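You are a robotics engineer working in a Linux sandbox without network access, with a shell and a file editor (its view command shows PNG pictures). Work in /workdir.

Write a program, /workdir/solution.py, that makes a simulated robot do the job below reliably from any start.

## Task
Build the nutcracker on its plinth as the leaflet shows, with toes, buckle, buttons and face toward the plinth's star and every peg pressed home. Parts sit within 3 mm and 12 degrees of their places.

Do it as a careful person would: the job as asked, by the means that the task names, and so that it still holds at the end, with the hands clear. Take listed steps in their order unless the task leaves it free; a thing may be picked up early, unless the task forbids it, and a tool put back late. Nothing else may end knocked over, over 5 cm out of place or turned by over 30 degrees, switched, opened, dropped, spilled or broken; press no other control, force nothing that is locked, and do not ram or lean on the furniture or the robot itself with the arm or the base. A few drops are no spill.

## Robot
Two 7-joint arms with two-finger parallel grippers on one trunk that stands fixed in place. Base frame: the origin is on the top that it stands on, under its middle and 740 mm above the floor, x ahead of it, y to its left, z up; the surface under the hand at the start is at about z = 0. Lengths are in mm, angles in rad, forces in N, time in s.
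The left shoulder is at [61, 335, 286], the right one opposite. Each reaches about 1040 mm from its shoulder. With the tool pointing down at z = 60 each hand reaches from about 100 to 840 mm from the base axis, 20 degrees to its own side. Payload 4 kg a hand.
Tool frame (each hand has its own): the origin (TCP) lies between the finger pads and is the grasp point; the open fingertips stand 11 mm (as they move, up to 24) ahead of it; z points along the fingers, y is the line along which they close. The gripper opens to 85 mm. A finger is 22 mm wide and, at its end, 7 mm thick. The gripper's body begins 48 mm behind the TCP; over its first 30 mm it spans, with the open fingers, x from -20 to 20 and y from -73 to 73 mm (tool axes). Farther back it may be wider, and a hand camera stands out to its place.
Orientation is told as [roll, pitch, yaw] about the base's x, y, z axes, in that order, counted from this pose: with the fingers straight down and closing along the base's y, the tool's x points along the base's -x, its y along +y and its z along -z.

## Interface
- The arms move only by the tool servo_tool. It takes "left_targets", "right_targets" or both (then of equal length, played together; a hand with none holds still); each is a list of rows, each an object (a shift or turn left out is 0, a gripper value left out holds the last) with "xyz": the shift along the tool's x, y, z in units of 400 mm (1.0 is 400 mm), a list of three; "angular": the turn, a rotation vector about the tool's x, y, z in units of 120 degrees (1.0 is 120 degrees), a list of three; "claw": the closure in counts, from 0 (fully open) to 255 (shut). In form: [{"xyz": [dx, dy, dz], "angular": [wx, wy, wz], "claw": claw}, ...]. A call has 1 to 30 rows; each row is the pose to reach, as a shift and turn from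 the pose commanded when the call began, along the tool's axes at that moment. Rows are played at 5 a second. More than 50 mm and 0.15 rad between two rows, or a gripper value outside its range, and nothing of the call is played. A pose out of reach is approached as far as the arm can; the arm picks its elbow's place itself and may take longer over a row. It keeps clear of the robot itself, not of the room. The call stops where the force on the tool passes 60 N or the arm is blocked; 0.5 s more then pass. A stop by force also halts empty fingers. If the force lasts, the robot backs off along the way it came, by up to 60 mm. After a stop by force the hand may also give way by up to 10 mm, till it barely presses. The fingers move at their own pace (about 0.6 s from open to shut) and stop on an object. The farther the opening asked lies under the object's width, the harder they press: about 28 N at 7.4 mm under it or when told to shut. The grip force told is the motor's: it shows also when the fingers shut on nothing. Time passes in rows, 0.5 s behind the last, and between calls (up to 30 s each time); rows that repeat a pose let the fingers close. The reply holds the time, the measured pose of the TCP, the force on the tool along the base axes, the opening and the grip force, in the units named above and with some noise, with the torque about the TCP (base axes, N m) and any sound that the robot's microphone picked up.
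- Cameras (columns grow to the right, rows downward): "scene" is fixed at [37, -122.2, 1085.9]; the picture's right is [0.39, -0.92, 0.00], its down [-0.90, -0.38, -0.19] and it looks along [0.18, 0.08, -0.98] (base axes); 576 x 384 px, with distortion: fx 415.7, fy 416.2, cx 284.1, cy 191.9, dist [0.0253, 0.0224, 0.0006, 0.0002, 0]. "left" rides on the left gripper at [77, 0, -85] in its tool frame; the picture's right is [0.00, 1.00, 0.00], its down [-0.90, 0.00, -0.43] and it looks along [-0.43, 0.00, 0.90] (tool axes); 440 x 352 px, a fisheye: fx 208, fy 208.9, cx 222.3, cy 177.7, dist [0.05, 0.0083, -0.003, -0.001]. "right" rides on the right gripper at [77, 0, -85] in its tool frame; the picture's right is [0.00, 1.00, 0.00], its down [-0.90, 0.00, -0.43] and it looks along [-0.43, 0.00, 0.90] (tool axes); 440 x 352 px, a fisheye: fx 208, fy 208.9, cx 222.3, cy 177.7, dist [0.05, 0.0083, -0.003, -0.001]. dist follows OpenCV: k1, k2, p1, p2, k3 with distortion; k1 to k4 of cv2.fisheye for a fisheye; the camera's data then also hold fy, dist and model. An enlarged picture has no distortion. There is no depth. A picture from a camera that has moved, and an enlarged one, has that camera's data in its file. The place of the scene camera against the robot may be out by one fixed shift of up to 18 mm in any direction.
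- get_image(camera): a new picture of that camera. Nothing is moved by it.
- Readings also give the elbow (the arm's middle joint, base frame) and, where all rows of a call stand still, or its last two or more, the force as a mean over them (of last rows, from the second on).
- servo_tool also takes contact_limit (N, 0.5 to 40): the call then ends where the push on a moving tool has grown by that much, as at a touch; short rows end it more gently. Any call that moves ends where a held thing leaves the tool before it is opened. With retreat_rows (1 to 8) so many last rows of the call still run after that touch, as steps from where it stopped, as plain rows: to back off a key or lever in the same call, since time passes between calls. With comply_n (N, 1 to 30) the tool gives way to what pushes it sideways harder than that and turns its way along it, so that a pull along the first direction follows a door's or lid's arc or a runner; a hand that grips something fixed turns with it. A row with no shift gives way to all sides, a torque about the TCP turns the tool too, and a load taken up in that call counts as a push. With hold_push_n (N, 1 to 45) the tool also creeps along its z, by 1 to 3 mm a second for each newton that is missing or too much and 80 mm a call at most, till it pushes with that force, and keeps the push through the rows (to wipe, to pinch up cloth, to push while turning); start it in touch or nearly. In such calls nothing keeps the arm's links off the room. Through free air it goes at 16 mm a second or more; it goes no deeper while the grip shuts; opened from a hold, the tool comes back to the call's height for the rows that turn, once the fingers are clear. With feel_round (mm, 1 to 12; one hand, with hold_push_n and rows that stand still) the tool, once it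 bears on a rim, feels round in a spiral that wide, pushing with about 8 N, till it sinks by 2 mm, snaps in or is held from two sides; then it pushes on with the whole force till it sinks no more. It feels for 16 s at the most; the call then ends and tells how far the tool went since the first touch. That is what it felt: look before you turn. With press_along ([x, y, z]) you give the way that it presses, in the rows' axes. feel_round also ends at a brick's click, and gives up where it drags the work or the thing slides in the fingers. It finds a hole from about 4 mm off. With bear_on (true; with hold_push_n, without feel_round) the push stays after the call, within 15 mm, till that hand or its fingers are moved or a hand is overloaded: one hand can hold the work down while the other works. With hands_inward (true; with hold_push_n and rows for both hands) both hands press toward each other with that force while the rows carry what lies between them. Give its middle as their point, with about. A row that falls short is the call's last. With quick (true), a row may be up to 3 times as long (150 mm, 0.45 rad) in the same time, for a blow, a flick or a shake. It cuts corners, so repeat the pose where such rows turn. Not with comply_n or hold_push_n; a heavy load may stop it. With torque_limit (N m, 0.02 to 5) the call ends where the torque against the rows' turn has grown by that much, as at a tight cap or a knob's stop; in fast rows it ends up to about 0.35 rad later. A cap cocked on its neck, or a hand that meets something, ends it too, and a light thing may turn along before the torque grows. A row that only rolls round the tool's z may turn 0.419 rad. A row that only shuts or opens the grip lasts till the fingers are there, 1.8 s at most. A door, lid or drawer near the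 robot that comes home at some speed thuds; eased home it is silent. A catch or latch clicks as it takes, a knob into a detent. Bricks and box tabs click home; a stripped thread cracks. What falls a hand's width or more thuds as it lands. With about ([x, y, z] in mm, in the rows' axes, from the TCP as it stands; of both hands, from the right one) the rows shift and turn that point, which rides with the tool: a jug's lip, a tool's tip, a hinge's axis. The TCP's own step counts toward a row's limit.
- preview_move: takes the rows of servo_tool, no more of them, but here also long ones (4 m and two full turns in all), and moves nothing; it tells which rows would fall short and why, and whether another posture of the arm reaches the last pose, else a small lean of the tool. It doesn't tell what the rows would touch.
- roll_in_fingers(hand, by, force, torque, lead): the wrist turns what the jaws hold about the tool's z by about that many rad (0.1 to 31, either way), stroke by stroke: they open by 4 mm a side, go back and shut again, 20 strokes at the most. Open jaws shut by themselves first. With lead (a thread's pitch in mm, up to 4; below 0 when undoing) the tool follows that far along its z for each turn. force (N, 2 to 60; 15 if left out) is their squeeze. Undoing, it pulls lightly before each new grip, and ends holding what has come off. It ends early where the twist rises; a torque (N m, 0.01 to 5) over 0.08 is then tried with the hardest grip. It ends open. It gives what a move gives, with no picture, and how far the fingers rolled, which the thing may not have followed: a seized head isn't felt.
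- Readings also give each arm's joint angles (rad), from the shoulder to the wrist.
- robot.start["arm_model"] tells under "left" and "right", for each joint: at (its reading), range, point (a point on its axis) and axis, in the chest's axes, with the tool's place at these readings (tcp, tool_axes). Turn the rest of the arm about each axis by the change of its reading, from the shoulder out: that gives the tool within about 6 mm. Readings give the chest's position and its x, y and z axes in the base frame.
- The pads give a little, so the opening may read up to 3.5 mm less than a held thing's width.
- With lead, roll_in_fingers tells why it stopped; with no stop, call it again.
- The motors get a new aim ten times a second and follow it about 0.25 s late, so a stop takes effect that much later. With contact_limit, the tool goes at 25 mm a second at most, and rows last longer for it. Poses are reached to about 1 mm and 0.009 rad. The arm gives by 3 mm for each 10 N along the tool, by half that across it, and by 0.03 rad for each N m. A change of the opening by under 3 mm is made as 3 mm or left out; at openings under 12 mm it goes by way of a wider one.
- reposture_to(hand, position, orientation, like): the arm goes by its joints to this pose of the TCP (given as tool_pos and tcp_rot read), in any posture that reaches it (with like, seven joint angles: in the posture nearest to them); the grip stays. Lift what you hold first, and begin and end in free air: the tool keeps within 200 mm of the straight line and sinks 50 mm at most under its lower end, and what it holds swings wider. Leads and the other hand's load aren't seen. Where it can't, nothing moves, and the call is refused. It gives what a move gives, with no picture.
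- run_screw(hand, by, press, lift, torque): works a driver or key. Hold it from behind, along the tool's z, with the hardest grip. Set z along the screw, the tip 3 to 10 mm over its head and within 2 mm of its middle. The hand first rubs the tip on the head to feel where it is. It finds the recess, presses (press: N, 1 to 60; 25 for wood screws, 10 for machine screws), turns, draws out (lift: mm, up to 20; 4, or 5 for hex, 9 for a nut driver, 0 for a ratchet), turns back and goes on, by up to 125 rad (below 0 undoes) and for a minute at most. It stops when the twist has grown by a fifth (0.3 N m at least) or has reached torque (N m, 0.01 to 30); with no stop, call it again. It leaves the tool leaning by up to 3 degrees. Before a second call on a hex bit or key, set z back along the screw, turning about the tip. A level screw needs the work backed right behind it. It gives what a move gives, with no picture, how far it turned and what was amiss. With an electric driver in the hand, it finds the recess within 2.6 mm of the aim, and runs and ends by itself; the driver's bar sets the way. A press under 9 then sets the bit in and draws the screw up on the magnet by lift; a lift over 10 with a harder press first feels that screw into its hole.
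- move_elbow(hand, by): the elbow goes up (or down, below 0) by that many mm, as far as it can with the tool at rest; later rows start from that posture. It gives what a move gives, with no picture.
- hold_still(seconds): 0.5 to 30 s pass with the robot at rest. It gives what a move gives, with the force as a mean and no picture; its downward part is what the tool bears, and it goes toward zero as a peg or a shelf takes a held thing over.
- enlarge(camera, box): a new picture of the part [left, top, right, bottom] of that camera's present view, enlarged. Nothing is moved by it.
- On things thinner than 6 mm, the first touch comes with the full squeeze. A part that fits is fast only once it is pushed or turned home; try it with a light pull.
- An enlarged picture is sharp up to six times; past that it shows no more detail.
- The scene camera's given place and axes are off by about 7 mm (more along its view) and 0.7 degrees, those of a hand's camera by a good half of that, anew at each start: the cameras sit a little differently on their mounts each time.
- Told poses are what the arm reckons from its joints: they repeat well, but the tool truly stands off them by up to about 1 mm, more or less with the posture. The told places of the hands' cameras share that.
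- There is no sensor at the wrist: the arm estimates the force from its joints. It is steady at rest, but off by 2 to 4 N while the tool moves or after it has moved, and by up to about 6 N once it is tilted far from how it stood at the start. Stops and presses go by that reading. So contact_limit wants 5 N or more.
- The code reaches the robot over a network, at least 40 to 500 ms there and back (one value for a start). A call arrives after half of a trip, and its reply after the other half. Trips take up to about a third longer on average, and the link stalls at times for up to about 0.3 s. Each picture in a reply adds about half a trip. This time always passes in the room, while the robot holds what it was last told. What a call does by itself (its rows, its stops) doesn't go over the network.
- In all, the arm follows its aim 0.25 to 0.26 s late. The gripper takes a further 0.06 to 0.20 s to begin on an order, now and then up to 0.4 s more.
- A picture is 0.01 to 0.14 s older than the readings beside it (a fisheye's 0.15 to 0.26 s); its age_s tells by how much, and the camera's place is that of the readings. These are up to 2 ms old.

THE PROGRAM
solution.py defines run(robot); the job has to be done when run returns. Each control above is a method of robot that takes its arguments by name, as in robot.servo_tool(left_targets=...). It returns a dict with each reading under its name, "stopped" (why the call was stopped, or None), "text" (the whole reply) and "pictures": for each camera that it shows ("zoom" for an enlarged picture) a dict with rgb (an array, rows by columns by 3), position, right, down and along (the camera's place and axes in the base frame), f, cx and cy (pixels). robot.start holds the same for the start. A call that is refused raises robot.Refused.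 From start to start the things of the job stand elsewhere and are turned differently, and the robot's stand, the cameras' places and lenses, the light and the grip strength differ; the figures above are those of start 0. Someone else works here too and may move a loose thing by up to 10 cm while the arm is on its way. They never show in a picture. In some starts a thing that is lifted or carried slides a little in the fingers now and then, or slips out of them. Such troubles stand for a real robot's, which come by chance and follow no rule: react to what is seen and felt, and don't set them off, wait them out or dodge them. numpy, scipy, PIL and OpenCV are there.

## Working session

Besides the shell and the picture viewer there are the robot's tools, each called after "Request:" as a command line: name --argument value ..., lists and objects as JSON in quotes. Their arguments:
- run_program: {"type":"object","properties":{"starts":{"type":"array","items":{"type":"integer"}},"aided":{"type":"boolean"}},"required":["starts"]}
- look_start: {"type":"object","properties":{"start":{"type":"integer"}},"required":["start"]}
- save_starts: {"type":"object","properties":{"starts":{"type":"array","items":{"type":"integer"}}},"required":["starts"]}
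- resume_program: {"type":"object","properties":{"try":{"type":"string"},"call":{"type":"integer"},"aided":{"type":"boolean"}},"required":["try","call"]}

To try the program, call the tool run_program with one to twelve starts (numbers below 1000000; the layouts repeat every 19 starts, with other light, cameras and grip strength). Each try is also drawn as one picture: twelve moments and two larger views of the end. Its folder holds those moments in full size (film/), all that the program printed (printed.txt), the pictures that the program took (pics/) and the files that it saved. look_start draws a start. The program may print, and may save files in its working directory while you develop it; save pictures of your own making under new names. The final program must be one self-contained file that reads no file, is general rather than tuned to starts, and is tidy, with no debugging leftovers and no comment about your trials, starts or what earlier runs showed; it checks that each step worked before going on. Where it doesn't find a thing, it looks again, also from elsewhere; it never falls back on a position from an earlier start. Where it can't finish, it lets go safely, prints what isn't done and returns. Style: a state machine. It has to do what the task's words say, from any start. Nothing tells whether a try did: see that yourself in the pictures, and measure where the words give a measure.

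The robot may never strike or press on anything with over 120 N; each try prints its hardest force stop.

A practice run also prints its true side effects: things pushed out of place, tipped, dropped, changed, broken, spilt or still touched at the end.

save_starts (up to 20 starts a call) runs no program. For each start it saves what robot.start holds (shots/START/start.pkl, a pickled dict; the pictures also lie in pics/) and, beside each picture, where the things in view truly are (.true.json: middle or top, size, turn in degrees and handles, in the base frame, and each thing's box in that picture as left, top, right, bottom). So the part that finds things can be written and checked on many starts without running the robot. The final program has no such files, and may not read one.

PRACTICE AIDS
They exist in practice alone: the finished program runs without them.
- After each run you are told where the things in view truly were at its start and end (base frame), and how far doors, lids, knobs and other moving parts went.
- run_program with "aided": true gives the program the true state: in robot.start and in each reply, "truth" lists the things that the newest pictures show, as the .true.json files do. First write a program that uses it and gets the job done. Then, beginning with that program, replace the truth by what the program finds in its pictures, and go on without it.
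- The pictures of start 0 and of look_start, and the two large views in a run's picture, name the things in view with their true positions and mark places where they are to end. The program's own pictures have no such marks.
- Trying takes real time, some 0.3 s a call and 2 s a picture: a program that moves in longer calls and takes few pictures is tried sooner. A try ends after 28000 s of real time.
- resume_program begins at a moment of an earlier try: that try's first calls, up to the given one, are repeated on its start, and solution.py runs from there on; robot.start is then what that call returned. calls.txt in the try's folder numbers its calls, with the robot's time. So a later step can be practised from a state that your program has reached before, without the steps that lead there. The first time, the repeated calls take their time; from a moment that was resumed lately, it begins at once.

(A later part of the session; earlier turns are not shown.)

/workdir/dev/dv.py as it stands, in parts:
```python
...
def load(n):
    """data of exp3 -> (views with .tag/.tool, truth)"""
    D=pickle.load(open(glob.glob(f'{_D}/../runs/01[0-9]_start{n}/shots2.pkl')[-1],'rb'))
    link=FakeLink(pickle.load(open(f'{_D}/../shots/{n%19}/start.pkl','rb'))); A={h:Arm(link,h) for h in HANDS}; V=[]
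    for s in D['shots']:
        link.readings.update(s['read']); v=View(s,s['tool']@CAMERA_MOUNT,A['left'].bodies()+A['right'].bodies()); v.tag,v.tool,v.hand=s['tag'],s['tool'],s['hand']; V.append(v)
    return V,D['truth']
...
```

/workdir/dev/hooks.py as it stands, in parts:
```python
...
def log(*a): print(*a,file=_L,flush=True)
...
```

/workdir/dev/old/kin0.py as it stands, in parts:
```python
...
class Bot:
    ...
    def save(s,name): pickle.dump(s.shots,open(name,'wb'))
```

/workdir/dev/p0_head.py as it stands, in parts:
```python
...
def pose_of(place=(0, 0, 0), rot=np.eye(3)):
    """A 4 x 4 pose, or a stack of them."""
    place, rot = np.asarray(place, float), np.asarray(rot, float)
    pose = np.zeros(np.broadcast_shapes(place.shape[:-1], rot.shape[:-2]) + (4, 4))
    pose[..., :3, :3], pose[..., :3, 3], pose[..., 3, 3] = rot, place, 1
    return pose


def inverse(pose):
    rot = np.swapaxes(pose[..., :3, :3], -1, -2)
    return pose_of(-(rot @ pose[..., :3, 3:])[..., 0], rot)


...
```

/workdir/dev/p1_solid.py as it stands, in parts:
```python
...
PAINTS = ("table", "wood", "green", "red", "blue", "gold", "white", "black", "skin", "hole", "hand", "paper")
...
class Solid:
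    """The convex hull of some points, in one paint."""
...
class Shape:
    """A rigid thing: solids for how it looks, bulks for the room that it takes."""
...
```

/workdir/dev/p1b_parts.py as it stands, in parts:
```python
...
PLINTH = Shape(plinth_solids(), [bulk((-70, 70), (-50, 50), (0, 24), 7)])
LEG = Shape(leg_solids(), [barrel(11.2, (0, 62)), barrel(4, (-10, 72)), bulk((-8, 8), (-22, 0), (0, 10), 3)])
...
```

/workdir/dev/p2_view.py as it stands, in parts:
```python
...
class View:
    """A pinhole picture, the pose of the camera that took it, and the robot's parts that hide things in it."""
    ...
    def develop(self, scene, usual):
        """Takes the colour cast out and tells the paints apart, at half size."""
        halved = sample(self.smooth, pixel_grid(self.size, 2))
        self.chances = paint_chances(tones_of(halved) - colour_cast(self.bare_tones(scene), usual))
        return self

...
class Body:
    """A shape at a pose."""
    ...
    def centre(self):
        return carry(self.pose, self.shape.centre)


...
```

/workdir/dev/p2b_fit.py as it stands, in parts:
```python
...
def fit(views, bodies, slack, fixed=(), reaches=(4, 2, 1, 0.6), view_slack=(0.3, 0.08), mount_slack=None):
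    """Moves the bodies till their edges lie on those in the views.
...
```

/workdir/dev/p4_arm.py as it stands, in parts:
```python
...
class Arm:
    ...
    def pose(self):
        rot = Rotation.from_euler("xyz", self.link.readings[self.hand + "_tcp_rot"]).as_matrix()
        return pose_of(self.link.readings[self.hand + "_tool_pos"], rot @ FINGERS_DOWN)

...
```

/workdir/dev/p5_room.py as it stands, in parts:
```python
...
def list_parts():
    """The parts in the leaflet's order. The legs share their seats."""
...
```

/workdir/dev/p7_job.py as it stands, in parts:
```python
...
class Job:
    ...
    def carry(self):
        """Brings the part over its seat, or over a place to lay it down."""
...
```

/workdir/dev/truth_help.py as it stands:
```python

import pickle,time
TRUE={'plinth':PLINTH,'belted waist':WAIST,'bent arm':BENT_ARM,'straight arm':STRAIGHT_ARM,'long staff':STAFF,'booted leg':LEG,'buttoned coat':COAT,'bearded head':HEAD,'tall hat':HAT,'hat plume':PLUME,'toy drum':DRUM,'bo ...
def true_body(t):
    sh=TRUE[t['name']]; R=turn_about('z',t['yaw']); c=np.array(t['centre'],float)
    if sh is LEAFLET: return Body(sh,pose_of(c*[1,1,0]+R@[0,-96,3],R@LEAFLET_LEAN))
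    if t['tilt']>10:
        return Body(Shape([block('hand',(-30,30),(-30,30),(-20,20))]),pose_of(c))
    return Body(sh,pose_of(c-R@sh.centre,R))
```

```bash
cd /workdir/runs; cat > ../dev/lg.sh <<'E'
#!/bin/sh
# lg.sh run [from-pattern] : condensed log
grep -v -e nokeep -e '^CHOOSE' -e 'lim=None claw' /workdir/runs/$1/log.txt | sed -e 's/stopped in row.*as mu[ch ]*/STOP /; s/claw=None //; s/ real=[0-9]*//' | cut -c1-${W:-170} | sed -n "/${2:-.}/,\$p"
E
chmod +x ../dev/lg.sh; ../dev/lg.sh 013_start0 'LOCATE waist' | grep -e 'lim=' -e gauge -e '^PRESS' -e '^LOCATE' -e 'plan' | sed -n '5,200p' | cut -c1-125 | awk '!/plan l c=0.[0-9] g=0.0 w=39/' | head -120; ../dev/lg.sh 013_start0 | sed -n 5,40p | grep -e lim= -e gauge
```

```text
   gauge o051 off [-0.5  0.2 21.6] 0.4 fig [-0.2  0.2 -0.1] first 0.76/2.8 moved [0.6 0.1]
    #502 l lim=7 w=38.1 F=[ 1.7  0.6 -0.7] off=[-0.2  0.  10.9] STOP 
    #503 l lim=7 w=38.1 F=[ 1.2  0.6 -1.2] off=[-0.4 -0.1 10.9] STOP 
   gauge o053 off [ 0.1  0.1 37. ] 0.5 fig [-0.1  0.6 -0.4] first 0.73/2.4 moved [0.5 0.4]
   gauge o054 off [-0.2  0.2 21.9] 0.4 fig [-0.   0.3 -0.2] first 0.74/2.6 moved [0.2 0.2]
    #522 l lim=7 w=38.1 F=[ 0.8 -0.1  0.8] off=[-0.9  0.8 11. ] STOP 
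    #523 l lim=7 w=38.1 F=[ 0.6 -0.2 -0.4] off=[-0.9  0.7 10.9] STOP 
   gauge o056 off [-0.  -0.7 36.6] 0.3 fig [-0.2 -0.  -0. ] first 0.73/2.4 moved [0.5 0.4]
   gauge o057 off [ 0.8  0.2 22. ] 0.1 fig [ 0.2 -0.1 -0.1] first 0.73/2.6 moved [0.4 0.1]
    #540 l lim=7 w=38.1 F=[ 0.8  0.3 -0.3] off=[-1.  -0.7 10.9] STOP 
    #541 l lim=7 w=38.1 F=[ 0.7  0.6 -0.4] off=[-1.2 -0.7 10.8] STOP 
   gauge o059 off [ 1.3 -0.1 36.3] 0.3 fig [-0.1 -0.3  0.2] first 0.73/2.4 moved [0.7 0.4]
   gauge o060 off [-0.3  0.3 22.1] 0.2 fig [-0.1  0.4 -0.1] first 0.73/2.6 moved [0.8 0.1]
    #558 l lim=7 w=38.1 F=[0.3 1.1 0.3] off=[-0.7  0.3 11. ] STOP 
    #559 l lim=7 w=38.1 F=[-0.1  1.6 -0.2] off=[-0.5  0.2 11. ] STOP 
   gauge o062 off [ 1.5 -0.3 36.1] 0.3 fig [ 0.4 -0.4  0.3] first 0.73/2.4 moved [0.8 0.3]
   gauge o063 off [-0.7  0.1 22.6] 0.4 fig [-0.4  0.4 -0.1] first 0.74/2.6 moved [0.5 0.1]
    #576 l lim=7 w=38.1 F=[-0.1  0.9 -0.4] off=[-0.5  2.  10.8] STOP 
    #577 l lim=7 w=38.1 F=[ 0.4  0.9 -0.6] off=[-0.3  1.7 10.8] STOP 
   gauge o065 off [ 0.8  0.1 36.2] 0.7 fig [ 0.2 -0.1  0. ] first 0.73/2.4 moved [0.6 0.4]
   gauge o066 off [-0.2  0.3 22.1] 0.3 fig [-0.1 -0.  -0. ] first 0.73/2.6 moved [0.1 0.1]
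    #594 l lim=7 w=38.1 F=[1.  0.3 1.1] off=[-0.5  1.  10.5] STOP 
    #595 l lim=7 w=38.1 F=[ 0.8 -0.2  0.8] off=[-1.5  1.  10.5] STOP 
   gauge o068 off [ 1.2  0.3 36.9] 0.4 fig [ 0.2  0.1 -0.1] first 0.72/2.4 moved [0.7 0.4]
   gauge o069 off [-0.3 -0.3 22. ] 0.2 fig [-0.4 -0.1 -0. ] first 0.73/2.6 moved [0.1 0.2]
    #612 l lim=7 w=38.1 F=[ 1.1 -0.5  0.2] off=[ 0.2  1.3 10.9] STOP 
    #613 l lim=7 w=38.1 F=[ 1.2 -0.4  0.4] off=[ 0.4  1.2 10.9] STOP 
   gauge o071 off [ 1.4  0.3 36.9] 0.4 fig [ 0.3  0.1 -0. ] first 0.73/2.4 moved [0.8 0.3]
   gauge o072 off [-0.2 -0.5 21.8] 0.4 fig [-0.1 -0.   0. ] first 0.73/2.6 moved [0.3 0.1]
    #630 l lim=7 w=38.1 F=[1.8 1.2 0.4] off=[-0.4 -0.4 10.8] STOP 
    #631 l lim=7 w=38.1 F=[ 1.   0.6 -0.7] off=[-0.6 -0.3 10.7] STOP 
   gauge o074 off [ 1.   0.5 36.3] 0.4 fig [ 0.1 -0.1  0. ] first 0.72/2.4 moved [0.8 0.4]
   gauge o075 off [-0.3 -0.1 22.3] 0.2 fig [-0.3  0.1  0. ] first 0.74/2.6 moved [0.7 0.2]
    #648 l lim=7 w=38.1 F=[1.4 2.  0.7] off=[-0.3  0.5 10.5] STOP 
    #649 l lim=7 w=38.1 F=[2.5 2.3 0.7] off=[-0.5  0.3 10.5] STOP 
   gauge o077 off [ 0.9 -0.4 36.5] 0.4 fig [0.1 0.  0. ] first 0.72/2.4 moved [0.8 0.3]
   gauge o078 off [ 0.1 -0.1 22.5] 0.2 fig [-0.  -0.   0.1] first 0.73/2.6 moved [0.6 0.1]
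    #666 l lim=7 w=38.1 F=[ 0.2  0.3 -0.3] off=[ 1.2  1.6 10.3] STOP 
    #667 l lim=7 w=38.1 F=[ 0.2 -0.1 -0.1] off=[ 0.6  1.7 10.3] STOP 
   gauge o080 off [ 1.4 -0.2 36.9] 0.3 fig [ 0.2 -0.1 -0.2] first 0.73/2.4 moved [0.9 0.4]
   gauge o081 off [-0.3 -0.  22. ] 0.4 fig [-0.2 -0.  -0.1] first 0.73/2.6 moved [0.3 0.1]
    #684 l lim=7 w=38.1 F=[0.3 0.7 0.1] off=[-1.9  0.9  1.2] STOP 
    #685 l lim=18 w=38.1 F=[-0.3  1.  -0.8] off=[-2.2  1.   1. ] STOP 
   gauge o082 off [-2.2  0.7  1.1] 0.3 fig [ 0.2 -0.5  0.1] first 0.73/2.8 moved [0.5 0.4]
   gauge o083 off [-2.2  0.7  1.1] 0.5 fig [-0.1  0.2  0.2] first 0.75/2.7 moved [0.6 0.5]
PRESS waist #696 t=1084
    #700 l lim=24 w=0.0 F=[1.  1.  0.6] off= STOP 
   gauge o084 off [-1.4  0.8  0.7] 1.0 fig [-0.1 -0.1  0. ] first 0.72/2.7 moved [1.7 0.8]
LOCATE coat #705 t=1094
   plan l c=1.5 g=0.7 w=61+13.0 as=0 at=[-0.8 -2.9 32.7] lean 0/0 (0, 12, 112)
   plan l c=0.4 g=0.0 w=61+None as=0 at=[-0.5 -2.7 32.5] lean -1/0 (0, 12, 112)
   gauge o088 off [ 2.2  0.2 30. ] 8.1 fig [-0.  -0.5  0.6] first 0.49/1.8 best[1] 0.78/2.0 moved [7.  8.2]
   plan l c=0.3 g=0.0 w=61+None as=0 at=[-1.5 -3.9 39.3] lean -1/1 (0, 12, 112)
   gauge o089 off [ 0.3 -0.4 37.1] 0.5 fig [-0.   0.6  0.2] first 0.84/2.0 moved [0.4 0.3]
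   gauge o090 off [-0.5 -0.1 22. ] 0.1 fig [0.2 0.  0.1] first 0.79/1.9 moved [0.2 0. ]
    #745 l lim=7 w=57.7 F=[1.2 2.4 0.7] off=[-0.5 -0.2  5.4] STOP 
    #746 l lim=18 w=57.7 F=[ 0.4  3.  18.1] off=[-1.1  0.3 -0.5]  snap
   gauge o091 off [-0.5  0.1  0. ] 0.4 fig [-0.1 -0.2 -0. ] first 0.84/2.0 moved [0.6 0.2]
LOCATE straight arm #753 t=1169
   plan r c=3.4 g=2.9 w=18+13.0 as=0 at=[24.   0.  10.8] lean 1/1 (23, 12, 160)
   plan r c=0.2 g=0.0 w=19+None as=0 at=[24.3  0.2 10.9] lean -1/1 (23, 12, 160)
   gauge o095 off [ 4.8 -0.8 83.9] 0.7 fig [ 0.5  0.6 -0.4] first 0.85/1.3 moved [0.5 0.3]
   gauge o096 off [ 3.5 -0.3 23.3] 0.2 fig [ 0.1  0.  -0. ] first 0.87/1.6 moved [0.3 0.2]
    #788 r lim=7 w=17.7 F=[-0.3 -0.1  5.2] off=[ 0.1 -0.2  0. ]  
   gauge o097 off [1.1 0.1 0.4] 1.9 fig [-0.4 -0.1 -0. ] first 0.68/2.0 best[1] 0.68/2.0 moved [1.8 2.8]
   gauge o098 off [0.1 0.2 0.4] 2.6 fig [-0.1  0.2  0. ] first 0.85/2.1 moved [1.2 1.2]
PRESS straight arm #799 t=1240
    #803 r lim=24 w=0.0 F=[-0.6 -0.5  3. ] off= STOP 
   gauge o099 off [0.1 0.1 0.3] 3.0 fig [-0.4  0.3 -0.3] first 0.84/1.9 moved [2.  3.5]
LOCATE bent arm #808 t=1251
   plan r c=3.1 g=2.3 w=18+13.0 as=0 at=[-19.8   0.    7.2] lean 13/14 (-23, 12, 160)
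   plan r c=0.3 g=0.0 w=19+None as=0 at=[-19.9  -0.1   7. ] lean -1/14 (-23, 12, 160)
   gauge o103 off [-4.  -1.5 68.4] 0.8 fig [-0.1 -1.6 -0.3] first 0.73/1.2 moved [0.3 0.4]
   gauge o104 off [-3.9 -0.2 23.5] 0.4 fig [-0.1 -0.3 -0. ] first 0.75/1.5 moved [0.3 0.3]
    #843 r lim=7 w=17.7 F=[-1.4 -0.2  7.2] off=[ 0.2 -0.3 -0. ]  
   gauge o105 off [-0.6  0.1  0.2] 1.4 fig [0.1 0.4 0.1] first 0.59/1.6 best[2] 0.71/1.5 moved [1.5 1.8]
   gauge o106 off [-0.3  0.   0.3] 2.7 fig [-0.1 -0.   0. ] first 0.80/2.0 moved [1.  1.8]
PRESS bent arm #854 t=1317
    #858 r lim=24 w=0.0 F=[-2.2  0.9  3.9] off= STOP 
   gauge o107 off [-1.4  0.2  0.4] 4.0 fig [0.5 0.4 0.3] first 0.76/2.0 moved [0.9 3.9]
LOCATE head #863 t=1328
   plan l c=6.9 g=1.5 w=35+13.0 as=0 at=[12.8  0.5 36. ] lean 0/0 [414.2 175.5  32.8]
   plan l c=5.1 g=0.0 w=35+None as=0 at=[12.5  0.1 35.9] lean -1/1 [414.2 175.5  32.8]
    #886 l lim=6 w=34.1 F=[1.2 1.6 2.6] off=[  98.6 -231.5 -128.1]  
LOCATE head #890 t=1384
   plan r c=4.2 g=1.7 w=35+13.0 as=0 at=[13.1 -2.6 38.8] lean 44/45 (0, 12, 160)
   plan r c=1.0 g=0.0 w=35+None as=0 at=[16.  -3.9 39. ] lean -1/47 (0, 12, 160)
   gauge o114 off [-1.5 -0.7 37.4] 0.7 fig [-0.8 -0.5 -0.2] first 0.53/0.2 best[3] 0.53/0.1 moved [1.2 0.2]
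   gauge o115 off [-0.9 -0.2 22.3] 0.1 fig [-0.  -0.2 -0.2] first 0.51/0.2 best[2] 0.51/0.3 moved [0.2 0.3]
    #931 r lim=7 w=33.5 F=[-0.9  1.1  4.2] off=[-0.3 -0.3  9.4] STOP 
    #932 r lim=7 w=33.5 F=[-1.5  1.6  3.5] off=[-0.1 -0.4  9.4] STOP 
   plan r c=0.9 g=0.0 w=35+None as=0 at=[16.7 -4.1 39.2] lean -1/47 (0, 12, 160)
   gauge o117 off [ 0.9 -0.3 37.6] 1.3 fig [ 0.7  0.7 -0.1] first 0.51/0.2 best[0] 0.51/0.2 moved [1.  0.8]
   gauge o118 off [-0.1 -0.9 22. ] 0.3 fig [-0.1  0.  -0.1] first 0.50/0.3 best[0] 0.50/0.3 moved [0.8 0.6]
    #951 r lim=7 w=33.5 F=[-1.5  2.7  3.2] off=[ 0.4 -0.   6.3] STOP 
    #952 r lim=18 w=33.5 F=[-1.7  2.2  3.7] off=[-0.3  0.3 -0. ] STOP snap
   gauge o119 off [-0.4  0.1  0.3] 1.3 fig [-0.1 -0.2  0.1] first 0.56/1.1 best[0] 0.56/1.1 moved [0.9 0.6]
LOCATE hat #959 t=1502
   plan r c=3.8 g=2.1 w=40+13.0 as=0 at=[ -6.6 -10.9  46.7] lean 44/45 (0, 12, 200)
   plan r c=0.4 g=0.0 w=41+None as=0 at=[ -6.3 -10.9  47.8] lean -1/41 (0, 12, 200)
   gauge o123 off [-2.6  0.5 37.6] 4.4 fig [0.4 0.6 0. ] first 0.71/1.8 moved [1.8 3.9]
   gauge o124 off [ 0.2 -0.4 22.5] 0.4 fig [-0.1 -0.1 -0. ] first 0.70/2.0 best[3] 0.71/2.0 moved [0.4 0.2]
    #996 r lim=7 w=39.7 F=[-1.2 -0.7 -1. ] off=[-0.1 -0.2  4.1] STOP 
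    #997 r lim=18 w=39.7 F=[-0.1 -3.3  1.5] off=[ 0.4 -0.8 -0.2] STOP snap
   gauge o125 off [ 0.3 -0.1  0.1] 0.5 fig [-0.  -0.2 -0.2] first 0.68/2.0 best[2] 0.69/2.0 moved [0.8 0.4]
LOCATE plume #1004 t=1577
   plan r c=9.0 g=3.8 w=15+13.0 as=0 at=[-12.5 -14.3  27.5] lean 45/45 (0, 12, 242)
   plan r c=2.1 g=0.0 w=16+None as=0 at=[-12.9 -14.7  27.1] lean -1/45 (0, 12, 242)
   gauge o129 off [-1.1  0.1 36.4] 1.6 fig [-0.3  0.6  0.3] first 0.74/0.2 moved [0.4 1.5]
   gauge o130 off [ 0.3 -0.7 22.2] 0.5 fig [-0.  -0.   0.2] first 0.76/0.2 moved [0.7 0.5]
    #1038 r lim=7 w=14.9 F=[-1.8 -1.1  6.3] off=[-0.1 -0.7  0.1]  snap
   gauge o131 off [-0.1  0.1  0.2] 1.4 fig [ 0.5 -0.5 -0. ] first 0.84/1.8 moved [0.5 1.3]
LOCATE staff #1045 t=1637
   plan r c=5.9 g=1.4 w=7+13.0 as=0 at=[ -9.7  -5.6 133.5] lean 30/30 (-41, -15, 24)
   plan r c=3.3 g=0.0 w=8+None as=0 at=[-10.1  -4.  134.6] lean -1/30 (-41, -15, 24)
   gauge o144 off [ -5.6   0.6 175.7] 2.4 fig [-0.2  0.2 -0.6] first 0.56/0.7 best[1] 0.58/0.7 moved [3.6 2. ]
   gauge o145 off [ -1.9   2.  127.4] 1.1 fig [-0.3 -0.1 -0.1] first 0.70/0.6 moved [1.5 1. ]
   gauge o146 off [ -1.3   1.6 127.7] 0.9 fig [0.2 0.  0.2] first 0.70/0.6 best[0] 0.70/0.6 moved [1.3 0.9]
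   gauge o147 off [ -0.2   0.1 128.4] 0.1 fig [ 0.1  0.  -0.1] first 0.68/0.6 best[0] 0.68/0.6 moved [0.2 0.1]
   gauge o148 off [ 0.1 -0.9 21.5] 0.3 fig [-0.1 -0.4  0.4] first 0.74/1.1 moved [0.4 0.2]
   gauge o007 off [ 0.6  0.2 81.6] 1.5 fig [-0.1  0.4  0.1] first 0.75/0.9 moved [0.4 1. ]
   gauge o008 off [ 0.5  0.  22. ] 0.4 fig [-0.1  0.  -0. ] first 0.79/1.3 moved [0.3 0.7]
    #122 l lim=7 w=21.1 F=[-0.6  2.  -0.7] off=[-0.   0.2  4.1] STOP 
    #123 l lim=18 w=21.1 F=[-1.6  3.  16.1] off=[ 1.1 -0.2  0.1]  snap
   gauge o009 off [ 0.1 -0.   0.1] 3.3 fig [0.1 0.  0. ] first 0.75/1.3 moved [0.2 3.1]
   gauge o013 off [-0.1  0.3 97.2] 5.9 fig [-0.5 -0.4  0.2] first 0.74/1.1 moved [1. 5.]
   gauge o014 off [ 0.7  0.1 21.9] 0.8 fig [0.1 0.1 0.1] first 0.69/0.5 best[0] 0.69/0.5 moved [1.  0.8]
    #165 l lim=7 w=21.7 F=[ 0.  -0.1 -3.3] off=[0.1 0.1 5.8] STOP 
    #166 l lim=18 w=21.7 F=[-0.7  0.1  0.1] off=[0.3 0.1 0.1] STOP snap
   gauge o015 off [-0. -0.  0.] 1.8 fig [ 0.1 -0.   0.1] first 0.66/1.1 best[2] 0.67/1.2 moved [0.4 1.4]
```

```bash
cd /workdir/runs; python3 - <<'E'
from PIL import Image
import glob
def mont(files,out='/workdir/v/a.png',W=1760):
    ims=[Image.open(f) for f in files]; x=y=0; M=Image.new('RGB',(W,440*6))
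    for im in ims:
        if x+im.width>W: x=0;y+=440
        M.paste(im,(x,y)); x+=im.width
    M.crop((0,0,W,y+440)).save(out)
import sys
mont([glob.glob(f'013_start0/o{n:03d}*')[0] for n in (23,24,27,28,51)])
E
cat > /workdir/dev/mo.py <<'E'
import sys,glob
from PIL import Image
W=1760; run=sys.argv[1]
ims=[Image.open(glob.glob(f'/workdir/runs/{run}/o{int(n):03d}*')[0]) for n in sys.argv[2:]]; x=y=0; M=Image.new('RGB',(W,440*8))
for im in ims:
    if x+im.width>W: x=0;y+=440
    M.paste(im,(x,y)); x+=im.width
M.crop((0,0,W if y else x,y+440)).save('/workdir/v/a.png')
E
```

```text
(no output)
```

View /workdir/v/a.png

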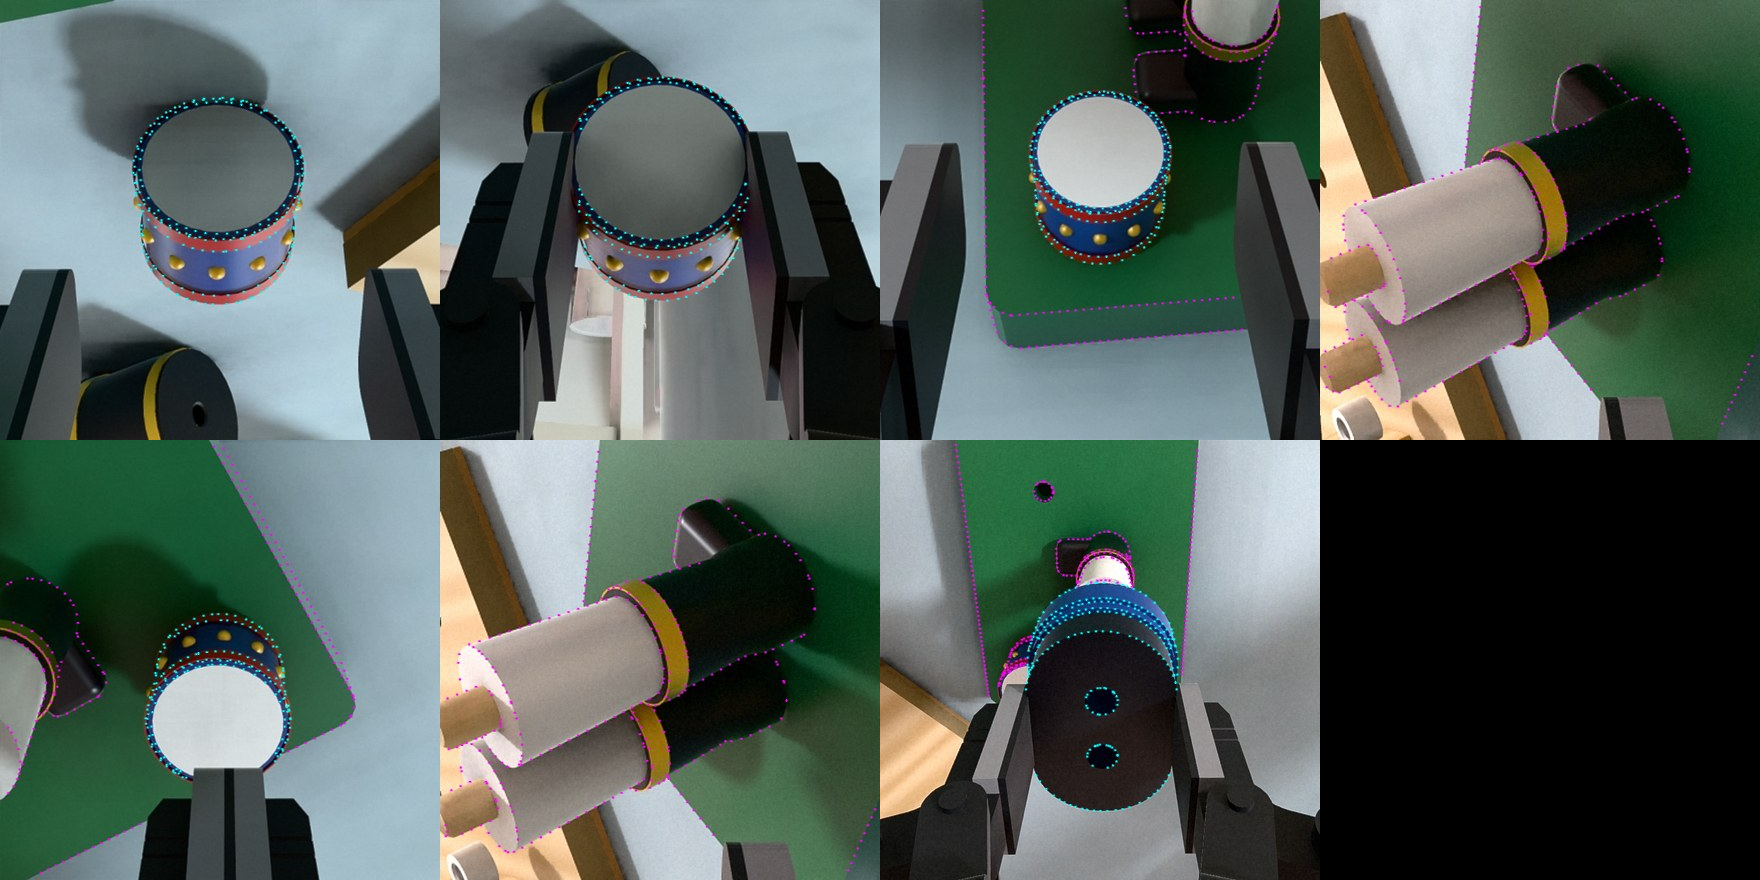

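```bash
cd /workdir/dev; cat >> dv.py <<'E'
def _body(b):
    if isinstance(b[0],str): return Body(globals()[b[0]],b[1])
    return Body(Shape([Solid(c,PAINTS[p]) for c,p in b[1]],b[0]),b[2])
def dump(run,n):
    d=pickle.load(open(f'/workdir/runs/{run}/d{n:03d}.pkl','rb'))
    d['scene']=[_body(b) for b in d['scene']]; d['figure']=_body(d['figure']); V=[]
    part=[p for p in list_parts() if p.name==d['part']][0]; d['part']=part
    for v in d['views']:
        V.append(View(v,v['pose'],[_body(b) for b in v['hiders']]).develop(d['scene']+[d['figure'],Body(part.shape,d['pose'])],d['cast']))
    d['views']=V; return d
E
cat > t.py <<'E'
exec(open('dv.py').read())
for run,ns in (('013_start0',(9,10,15,25,26,27,44,45,46)),('012_start4',(13,14,29,30,31,36,38,39)),('013_start3',())):
  for n in ns:
    try: d=dump(run,n)
    except FileNotFoundError: continue
    P=Body(PLINTH,d['figure'].pose); k=(len(d['figure'].shape.solids)-len(PLINTH.solids))//len(LEG.solids)
    bodies=[Body(d['part'].shape,d['pose'])]
    for x in (-13,13):
        if any(abs(s.centre[0]-x)<1 and abs(s.centre[2]-91)<1 for s in d['figure'].shape.solids): bodies.append(Body(LEG,P.pose@pose_of((x,12,24))))
    f=fit(d['views'],[P]+bodies,[(2,2,1,.3,.3,1)]+[(2,2,2,4,4,5)]*len(bodies),d['scene'],(3,2,1,.6,.6),(1,.15))[0]
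    print(run,n,len(d['views']),*[f"| foot {(inverse(P.pose)@b.pose)[:3,3]} top {carry(inverse(P.pose)@b.pose,(0,0,72))[:2]} n={f[i+1,:,0].round()}" for i,b in enumerate(bodies) if b.shape is LEG])
E
python3 t.py
```

```text
013_start0 9 2 | foot [-12.86  12.    24.13] top [-11.95  11.85] n=[250. 240.]
013_start0 10 2 | foot [-207.4   201.72   14.62] top [-207.46  201.86] n=[103. 250.] | foot [-13.  12.  24.] top [-13.  12.] n=[0. 0.]
013_start0 15 2 | foot [13.07 11.93 24.06] top [14.02 11.86] n=[221. 154.] | foot [-13.04  11.83  24.1 ] top [-12.01  11.96] n=[108. 232.]
013_start0 25 2 | foot [-12.74  12.04  23.95] top [-11.5   11.59] n=[ 73. 214.] | foot [12.88 12.02 23.99] top [14.49 11.54] n=[ 47. 138.]
013_start0 26 2 | foot [-12.75  12.08  24.13] top [-11.53  11.54] n=[ 49. 247.] | foot [13.04 11.86 24.14] top [14.35 11.76] n=[137. 164.]
013_start0 27 2 | foot [-13.35  12.14  24.02] top [-12.86  12.13] n=[ 16. 234.] | foot [13.   11.71 23.7 ] top [13.8  11.56] n=[122. 156.]
013_start0 44 2 | foot [-13.03  12.74  24.9 ] top [-16.97  11.52] n=[ 25. 186.] | foot [12.57 11.8  24.94] top [13.02 12.49] n=[139. 127.]
013_start0 45 2 | foot [-13.48  12.1   24.3 ] top [-14.99  14.19] n=[ 9. 43.] | foot [12.73 11.9  24.73] top [12.76 12.95] n=[107. 133.]
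013_start0 46 2 | foot [-14.52  11.34  21.59] top [-13.11  11.17] n=[16.  4.] | foot [13.24 12.28 24.65] top [12.49 12.38] n=[124.  87.]
012_start4 13 2 | foot [13.15 12.21 24.08] top [12.7  11.94] n=[250. 241.]
012_start4 14 2 | foot [13.09 12.22 24.05] top [12.86 12.13] n=[201. 247.]
012_start4 29 2 | foot [-13.    12.29  24.11] top [-14.65  12.04] n=[ 75. 200.] | foot [13.15 12.16 23.92] top [12.9  12.22] n=[239. 157.]
012_start4 30 2 | foot [-12.98  12.31  24.12] top [-14.59  12.02] n=[127. 246.] | foot [13.1  12.15 23.94] top [13.08 12.22] n=[250. 247.]
012_start4 31 2 | foot [-13.02  12.19  24.1 ] top [-14.29  11.91] n=[208. 236.] | foot [13.11 12.27 23.94] top [12.99 12.12] n=[186. 244.]
012_start4 36 2 | foot [-12.36  11.67  24.14] top [-13.47  11.21] n=[ 21. 254.] | foot [12.98 12.14 24.23] top [13.11 11.23] n=[ 63. 134.]
012_start4 38 2 | foot [-12.35  11.72  24.87] top [-13.49  11.18] n=[ 20. 237.] | foot [13.13 11.8  24.23] top [13.67 11.28] n=[ 71. 132.]
012_start4 39 2 | foot [-13.19  12.08  23.93] top [-14.16  11.75] n=[ 32. 103.] | foot [12.95 12.06 23.85] top [12.8  11.73] n=[ 38. 209.]
```

```bash
cd /workdir/runs; ../dev/lg.sh 013_start0 'LOCATE staff' | awk '/no grasp suits/{n++; if(n>1)next} {print}' | grep -v -e '^LOCATE' -e '^PICK' -e '^INSPECT' -e '^CARRY' | cut -c1-150; echo; ../dev/lg.sh 013_start3 'LOCATE staff' | head -24 | cut -c1-150
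```

```text
   pin o132 inf [ 443.3 -412.8   97. ] tilt 0 first 0.78/2.0 best[3] 0.80/2.0
   plan r c=5.9 g=1.4 w=7+13.0 as=0 at=[ -9.7  -5.6 133.5] lean 30/30 (-41, -15, 24)
   follow o133 first 0.58/1.4 best[3] 0.57/1.5 moved [1.  0.4]
   follow o134 first 0.42/0.9 best[0] 0.42/0.9 moved [1.5 0.4]
RECOVER staff #1067 t=1680 no grasp suits
   follow o135 first 0.46/0.9 best[0] 0.46/0.9 moved [0.5 0.3]
   follow o136 first 0.45/0.9 best[0] 0.45/0.9 moved [0.6 0.4]
   follow o137 first 0.43/0.9 best[0] 0.43/0.9 moved [0.5 0.2]
   follow o138 first 0.47/0.7 best[3] 0.48/0.8 moved None
   follow o139 first 0.47/0.6 best[1] 0.34/1.1 moved None
   follow o140 first 0.46/0.7 best[1] 0.33/1.1 moved None
   follow o141 first 0.45/0.7 best[2] 0.50/0.9 moved [3.5 2.5]
   follow o142 first 0.48/0.9 best[0] 0.48/0.9 moved [0.3 0.2]
   follow o143 first 0.48/0.8 best[2] 0.42/1.0 moved [6.5 4.4]
   plan r c=3.3 g=0.0 w=8+None as=0 at=[-10.1  -4.  134.6] lean -1/30 (-41, -15, 24)
ALIGN staff #1079 t=1700
   gauge o144 off [ -5.6   0.6 175.7] 2.4 fig [-0.2  0.2 -0.6] first 0.56/0.7 best[1] 0.58/0.7 moved [3.6 2. ]
   gauge o145 off [ -1.9   2.  127.4] 1.1 fig [-0.3 -0.1 -0.1] first 0.70/0.6 moved [1.5 1. ]
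   gauge o146 off [ -1.3   1.6 127.7] 0.9 fig [0.2 0.  0.2] first 0.70/0.6 best[0] 0.70/0.6 moved [1.3 0.9]
   gauge o147 off [ -0.2   0.1 128.4] 0.1 fig [ 0.1  0.  -0.1] first 0.68/0.6 best[0] 0.68/0.6 moved [0.2 0.1]
   gauge o148 off [ 0.1 -0.9 21.5] 0.3 fig [-0.1 -0.4  0.4] first 0.74/1.1 moved [0.4 0.2]
INSERT staff #1100 t=1720
    #1102 r lim=7 w=6.8 F=[-0.3 -0.9  2. ] off=[-0.5 -0.4 13.8] STOP 
    #1103 r lim=7 w=6.8 F=[ 0.4 -0.2  2.4] off=[-0.7 -1.  13.8] STOP 
RECOVER staff #1103 t=1724 the peg missed its hole
   follow o149 first 0.40/1.0 best[1] 0.43/1.1 moved [0.7 0.2]
   plan r c=3.4 g=0.0 w=8+None as=0 at=[ -9.5  -5.4 133.4] lean -1/30 (-41, -15, 24)
ALIGN staff #1114 t=1735
   gauge o150 off [ -2.4   1.  172.9] 1.0 fig [-0.1  0.5 -0.2] first 0.60/0.6 best[0] 0.60/0.6 moved [1.3 0.7]
   gauge o151 off [  0.3  -0.8 128.1] 0.4 fig [ 0.1 -0.2 -0. ] first 0.70/0.5 moved [0.5 0.3]
   gauge o152 off [-0.7 -0.1 22.3] 0.6 fig [-0.2 -0.1  0.3] first 0.73/1.2 moved [0.6 0.4]
INSERT staff #1127 t=1749
    #1129 r lim=7 w=6.8 F=[-1.4 -1.   9.5] off=[-0.3  0.6  1.5]  
    #1130 r lim=18 w=6.8 F=[-1.9 -1.7 24.2] off=[0.5 0.  1.6]  
   gauge o153 off [-2.2  2.8  2.6] 1.6 fig [ 0.1 -0.2  0.1] first 0.76/0.9 moved [1.8 1.1]
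VERIFY staff #1138 t=1762
   gauge o154 off [-3.5  4.5  1.9] 2.0 fig [ 0.3  0.2 -0.1] first 0.77/1.3 moved [1.7 0.7]
RECOVER staff #1141 t=1763 it does not stand in its seat
   pin o155 inf [332.3 -45.7 106.6] tilt 0 first 0.80/1.5
   plan r c=2.4 g=2.2 w=14+13.0 as=0 at=[ -3.    0.  171.7] lean 0/0 (-41, -15, 24)
   follow o156 first 0.51/2.1 best[1] 0.48/2.2 moved [6.2 2.6]
FINISH staff #1160 t=1802
END t 1808.6 real 2322 calls 1163 cpu 190 rss 2305 /workdir/runs/013_start0 2 True

LOCATE staff #599 t=1032
   pin o073 inf [ 452.7 -409.1   96.8] tilt 3 first 0.78/1.5 best[2] 0.78/1.5
PICK staff #608 t=1053
   plan r c=4.1 g=1.3 w=7+13.0 as=0 at=[  9.7   5.6 133.5] lean 27/30 (-41, -15, 24)
   follow o074 first 0.77/1.7 moved [5.8 2.1]
RECOVER staff #615 t=1067 it has moved
LOCATE staff #616 t=1068
   pin o075 None [ 395.7 -385.9   88.5] tilt 139 
RECOVER staff #623 t=1079 it is not where it was seen
SURVEY staff #623 t=1079
   [ -50.  765. -655.  615.] figure [400.  -68.   -0.1] [array([ 381.4, -313.3,   36.5]), array([373.8, 249.3,   8.1])]
   staff None
LOCATE staff #668 t=1156
RECOVER staff #668 t=1156 it was not found
SURVEY staff #668 t=1156
   [ -50.  765. -655.  615.] figure [400.5 -69.1  -0.1] [array([ 381.4, -313.3,   36.5]), array([373.8, 249.3,   8.1])]
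   staff [ 656.  -257.4   85.4] tilt 159
LOCATE staff #710 t=1222
RECOVER staff #713 t=1227 it is not where it was seen
SURVEY staff #713 t=1227
   [ -50.  765. -655.  615.] figure [400.7 -68.7  -0.2] [array([ 381.4, -313.3,   36.5]), array([373.8, 249.3,   8.1])]
   staff None
LOCATE staff #751 t=1277
RECOVER staff #751 t=1277 it was not found
```

```bash
cd /workdir/runs; ../dev/lg.sh 013_start3 | grep -e 'lim=' -e '^LOCATE' -e 'REFUSED' -e '^PRESS' -e 'plan . c=[0-9.]* g=[1-9]' | head -64| cut -c1-190; echo; ../dev/lg.sh 013_start6 'ALIGN' | head -24 | cut -c1-150;  ../dev/lg.sh 013_start5 | grep -e 'lim=' -e '^LOCATE' -e 'REFUSED' -e '^PRESS' -e 'plan . c=[0-9.]* g=[1-9]' | head -30| cut -c1-150
```

```text
LOCATE first leg #78 t=147
    #113 l lim=7 w=21.7 F=[ 3.1  1.8 -2.7] off=[0.1 0.  4.1] STOP 
    #114 l lim=18 w=21.7 F=[-0.7  4.1 13. ] off=[-0.1  0.2 -0.1]  snap
LOCATE second leg #121 t=219
    #155 l lim=7 w=21.7 F=[2.  0.9 0.6] off=[0.2 0.1 5.1] STOP 
    #156 l lim=18 w=21.7 F=[-0.6  4.  15.5] off=[ 0.   0.2 -0.4]  snap
LOCATE drum #163 t=282
   plan r c=3.8 g=1.2 w=30+13.0 as=0 at=[-10.9   0.   27.9] lean 45/45 (44, -22, 24)
    #203 r lim=7 w=29.4 F=[ 1.9  3.3 -4.5] off=[0.4 0.  2.9] STOP 
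    #204 r lim=18 w=29.4 F=[-1.1  1.7 14.9] off=[ 0.6  0.4 -0.3]  snap
LOCATE waist #215 t=388
   plan l c=2.9 g=1.6 w=38+13.0 as=0 at=[11.   0.  41.2] lean 15/15 (0, 12, 86)
    #250 l lim=7 w=38.1 F=[0.9 2.8 3.7] off=[-0.2  0.2  0.2]  
PRESS waist #262 t=461
    #268 l lim=24 w=0.0 F=[1.2 1.4 2.3] off= STOP 
LOCATE coat #276 t=488
    #310 l lim=7 w=59.2 F=[-0.2 -1.2 -0.5] off=[-0.2  0.4  5.2] STOP 
    #311 l lim=18 w=58.3 F=[-1.   1.3 12.9] off=[ 0.5  2.7 -0.3]  snap
LOCATE straight arm #323 t=570
   plan r c=3.9 g=2.9 w=18+13.0 as=0 at=[24.   0.  10.8] lean 1/1 (23, 12, 160)
    #368 r lim=7 w=17.7 F=[-1.4  0.1  4.3] off=[-0.5  0.3 -0.4]  
PRESS straight arm #379 t=657
    #383 r lim=24 w=0.0 F=[-0.9 -1.6  1.2] off= STOP 
LOCATE bent arm #388 t=668
   plan r c=3.3 g=2.8 w=18+13.0 as=0 at=[-21.4   0.   12.8] lean 13/15 (-23, 12, 160)
    #427 r lim=7 w=17.7 F=[-1.4  2.1  3.4] off=[-0.8  0.3 -0.2]  
PRESS bent arm #438 t=749
    #442 r lim=24 w=0.0 F=[-0.8 -0.2  1.3] off= STOP 
LOCATE head #447 t=761
   plan r c=6.7 g=2.1 w=35+13.0 as=0 at=[16.5 12.9 30. ] lean 20/90 (0, 12, 160)
    #496 r lim=7 w=33.5 F=[1.1 0.9 0.3] off=[ 0.1 -0.4  4.5] STOP 
    #497 r lim=18 w=33.5 F=[ 0.1 -1.3 17.3] off=[-0.3 -1.  -0.1]  snap
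LOCATE hat #504 t=866
   plan l c=5.1 g=1.6 w=39+13.0 as=0 at=[  1.2 -13.4  22.2] lean 14/75 (0, 12, 200)
    #545 l lim=7 w=39.1 F=[-0.1 -0.8 -2.4] off=[0.6 0.3 2.7] STOP 
    #546 l lim=18 w=39.1 F=[-0.9  0.2 12.7] off=[ 0.1  0.7 -0.5]  snap
LOCATE plume #553 t=952
   plan r c=10.7 g=3.8 w=15+13.0 as=0 at=[  9.8 -21.1  15.5] lean 15/106 (0, 12, 242)
   REFUSED reposture_to was refused: it found no way there; nothing moved [-0.55, 0.78, -0.68, 1.96, -0.24, 1.35, -0.4] [-0.32, 1.16, -0.47, 1.55, -0.96, 1.8, -0.65] [422
   REFUSED reposture_to was refused: it found no way there; nothing moved [-0.43, 0.96, -0.57, 1.76, -0.6, 1.58, -0.52] [-0.32, 1.16, -0.47, 1.55, -0.96, 1.8, -0.65] [422
    #591 r lim=7 w=14.9 F=[ 4.4 -2.1 -0.6] off=[-0.6 -0.5  3.1] STOP 
    #592 r lim=18 w=14.9 F=[ 3.1 -2.4 17.2] off=[-0.1 -1.3 -0.6]  snap
LOCATE staff #599 t=1032
   plan r c=4.1 g=1.3 w=7+13.0 as=0 at=[  9.7   5.6 133.5] lean 27/30 (-41, -15, 24)
LOCATE staff #616 t=1068
LOCATE staff #668 t=1156
LOCATE staff #710 t=1222
LOCATE staff #751 t=1277
LOCATE staff #793 t=1340
LOCATE staff #834 t=1398
LOCATE staff #878 t=1466
LOCATE staff #922 t=1549
LOCATE staff #969 t=1623
   plan r c=3.2 g=1.5 w=7+13.0 as=0 at=[ 10.8   6.2 135.6] lean 31/30 (-41, -15, 24)
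    #1004 r lim=7 w=6.8 F=[-0.5 -0.1  0.7] off=[ 163.5 -155.1  -21.1] STOP 

ALIGN first leg #150 t=344
   gauge o010 off [ 0.2  0.5 82.9] 1.4 fig [-0.2 -0.6 -0.3] first 0.73/0.8 moved [0.3 1.7]
   gauge o011 off [ 0.3 -0.4 21.8] 0.7 fig [0.2 0.2 0.1] first 0.74/1.4 moved [0.3 0.4]
INSERT first leg #158 t=352
    #160 l lim=7 w=21.4 F=[ 0.9  1.5 -3.9] off=[ 0.1 -0.2  5.7] STOP 
    #161 l lim=18 w=21.1 F=[-0.9  0.6 12.2] off=[-1.4 -1.  -0.6]  
   gauge o012 off [-0.2 -0.2  4.2] 1.4 fig [-0.1  0.  -0.1] first 0.74/1.1 moved [4.4 1.7]
VERIFY first leg #169 t=368
   gauge o013 off [-0.2 -0.   4.3] 1.5 fig [-0.1  0.  -0.1] first 0.77/1.7 moved [0.3 0.2]
PRESS first leg #172 t=369
    #180 l lim=24 w=0.0 F=[ 1.1 -0.1  1.2] off= STOP 
VERIFY first leg #182 t=392
   gauge o014 off [-0.2 -0.2  4.2] 3.8 fig [-0.   0.3  0.2] first 0.71/1.8 moved [4.4 3.8]
PRESS first leg #185 t=393
    #189 l lim=33 w=0.0 F=[0.9 0.1 2.7] off= STOP 
VERIFY first leg #191 t=405
   gauge o015 off [-0.3 -0.3  4.3] 3.9 fig [ 0.  -0.1  0.1] first 0.70/1.8 moved [4.6 4. ]
PRESS first leg #194 t=406
    #198 l lim=40 w=0.0 F=[1.3 1.3 2. ] off= STOP 
VERIFY first leg #200 t=418
   gauge o016 off [-0.2 -0.3  4.5] 3.8 fig [-0.1  0.1  0.1] first 0.72/1.8 moved [4.7 3.9]
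PRESS first leg #203 t=419
RECOVER first leg #203 t=419 it does not go home
LOCATE first leg #203 t=419
LOCATE first leg #82 t=182
   plan l c=7.6 g=2.8 w=22+13.0 as=0 at=[19.3  0.  65.9] lean 44/45 (13, 12, 24)
   REFUSED reposture_to was refused: it found no way there; nothing moved [-0.85, 0.23, -0.24, 2.22, 0.58, 0.48, 0.38] [-0.47, 0.21, 0.01, 2.2, 1.4, -
   REFUSED reposture_to was refused: it found no way there; nothing moved [-0.48, 0.22, -0.01, 2.2, 1.38, -0.08, -0.23] [-0.07, 0.2, 0.27, 2.18, 2.22,
    #125 l lim=7 w=21.6 F=[ 0.2  0.2 -0.3] off=[-0.1  0.   5.9] STOP 
    #126 l lim=18 w=21.6 F=[-1.1  0.6 -4. ] off=[-0.9  0.4  1.8] STOP 
PRESS first leg #137 t=280
    #143 l lim=24 w=0.0 F=[0.9 1.4 1.1] off= STOP snap
LOCATE second leg #148 t=300
    #181 l lim=7 w=21.6 F=[ 1.2  2.3 -6.2] off=[0.2 0.4 6. ] STOP 
    #182 l lim=18 w=21.6 F=[ 0.   0.1 -3.9] off=[0.1 0.5 3.6] STOP 
PRESS second leg #193 t=372
    #197 l lim=24 w=0.0 F=[-0.9 -0.2  1.5] off= STOP snap
LOCATE drum #202 t=385
   plan r c=3.2 g=1.3 w=30+13.0 as=0 at=[ 0.4 -0.7 31.8] lean 15/15 (44, -22, 24)
    #244 r lim=7 w=29.6 F=[-0.2  1.5 -1.8] off=[-0.2 -0.2  1.6] STOP 
    #245 r lim=18 w=29.6 F=[-2.9 -0.5 10.9] off=[ 0.1 -0.2 -0.5]  snap
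LOCATE waist #252 t=473
   plan l c=3.7 g=2.2 w=57+13.0 as=0 at=[ 0.1 -0.5 36.9] lean 30/30 (0, 12, 86)
    #294 l lim=7 w=55.6 F=[0.5 2.  5.4] off=[0.2 0.1 0.2]  
PRESS waist #305 t=568
    #312 l lim=24 w=0.0 F=[-0.7 -0.7  1.4] off= STOP 
LOCATE coat #320 t=598
    #357 l lim=7 w=40.0 F=[-0.8  0.5 -3.3] off=[-0.2 -0.4  6.9] STOP 
    #358 l lim=18 w=40.0 F=[-0.3  0.7 -2.5] off=[ 0.  -0.4  4. ] STOP 
PRESS coat #369 t=680
    #373 l lim=24 w=0.0 F=[0.7 0.7 0.9] off= STOP snap
LOCATE straight arm #378 t=693
   plan r c=4.4 g=2.9 w=18+13.0 as=0 at=[20.9  0.  14.8] lean 13/15 (23, 12, 160)
LOCATE straight arm #401 t=742
```

```bash
cd /workdir/runs; cut -c1-200 013_start2/log.txt; tail -5 013_start2/calls.txt; ls -la --time-style=full-iso 013_start2 | tail -12; ls -la --time-style=full-iso 013_start2/pics | tail -3
```

```text
SURVEY  #0 t=0 real=0
   [ -50.  655. -555.  715.] figure [202.9 108.4   0. ] [array([277.6, 349.3,   7.5]), array([ 273.4, -223.2,   36.5])]
   first leg [ 40.5 463.4  11.4] tilt 88; second leg [211.8 384.2  46.3] tilt 0; drum [ 213.  -209.8   22.4] tilt 2; waist [276.6 378.4  28. ] tilt 4; coat [326.6 280.4  34.6] tilt 1; straight arm Non
RECOVER  #42 t=68 real=106 the plinth does not show as it should
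SURVEY  #42 t=68 real=106
   [ -50.  655. -555.  715.] figure [203.2 112.8   0. ] [array([277.6, 349.3,   7.5]), array([ 273.4, -223.2,   36.5])]
   first leg [208.8 384.6  45.9] tilt 1; second leg [ 35.3 464.1  10.4] tilt 86; drum [ 214.9 -209.3   21.6] tilt 3; waist [276.4 380.1  29. ] tilt 6; coat [328.4 280.9  34.2] tilt 0; straight arm [ 3
87 170.7 s enlarge
88 173.6 s reposture_to
89 176.5 s reposture_to
90 177.6 s hold_still
91 177.7 s enlarge
drwxr-xr-x 25 agent agent    4096 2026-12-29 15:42:56.776143818 +0000 ..
-rw-r--r--  1 agent agent    1954 1970-01-01 00:00:00.000000000 +0000 calls.txt
drwxr-xr-x  2 agent agent    4096 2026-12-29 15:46:29.588152794 +0000 film
-rw-r--r--  1 agent agent 1438378 1970-01-01 00:00:00.000000000 +0000 film.png
-rw-r--r--  1 agent agent    1124 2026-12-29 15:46:12.708152082 +0000 log.txt
-rw-r--r--  1 agent agent  162699 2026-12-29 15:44:29.485204398 +0000 o001_survey.jpg
-rw-r--r--  1 agent agent  127504 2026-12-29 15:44:29.728274342 +0000 o002_survey.jpg
-rw-r--r--  1 agent agent  164171 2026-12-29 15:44:31.424147810 +0000 o003_survey.jpg
-rw-r--r--  1 agent agent  159806 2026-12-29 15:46:13.110058966 +0000 o004_survey.jpg
drwxr-xr-x  2 agent agent    4096 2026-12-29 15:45:51.416754030 +0000 pics
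-rw-r--r--  1 agent agent      46 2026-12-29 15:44:31.640147819 +0000 printed.txt
-rw-r--r--  1 agent agent  121560 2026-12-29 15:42:44.961023196 +0000 solution.py
-rw-r--r-- 1 agent agent 266809 1970-01-01 00:00:00.000000000 +0000 109_zoom.png
-rw-r--r-- 1 agent agent    197 1970-01-01 00:00:00.000000000 +0000 113_zoom.json
-rw-r--r-- 1 agent agent 276320 1970-01-01 00:00:00.000000000 +0000 113_zoom.png
```

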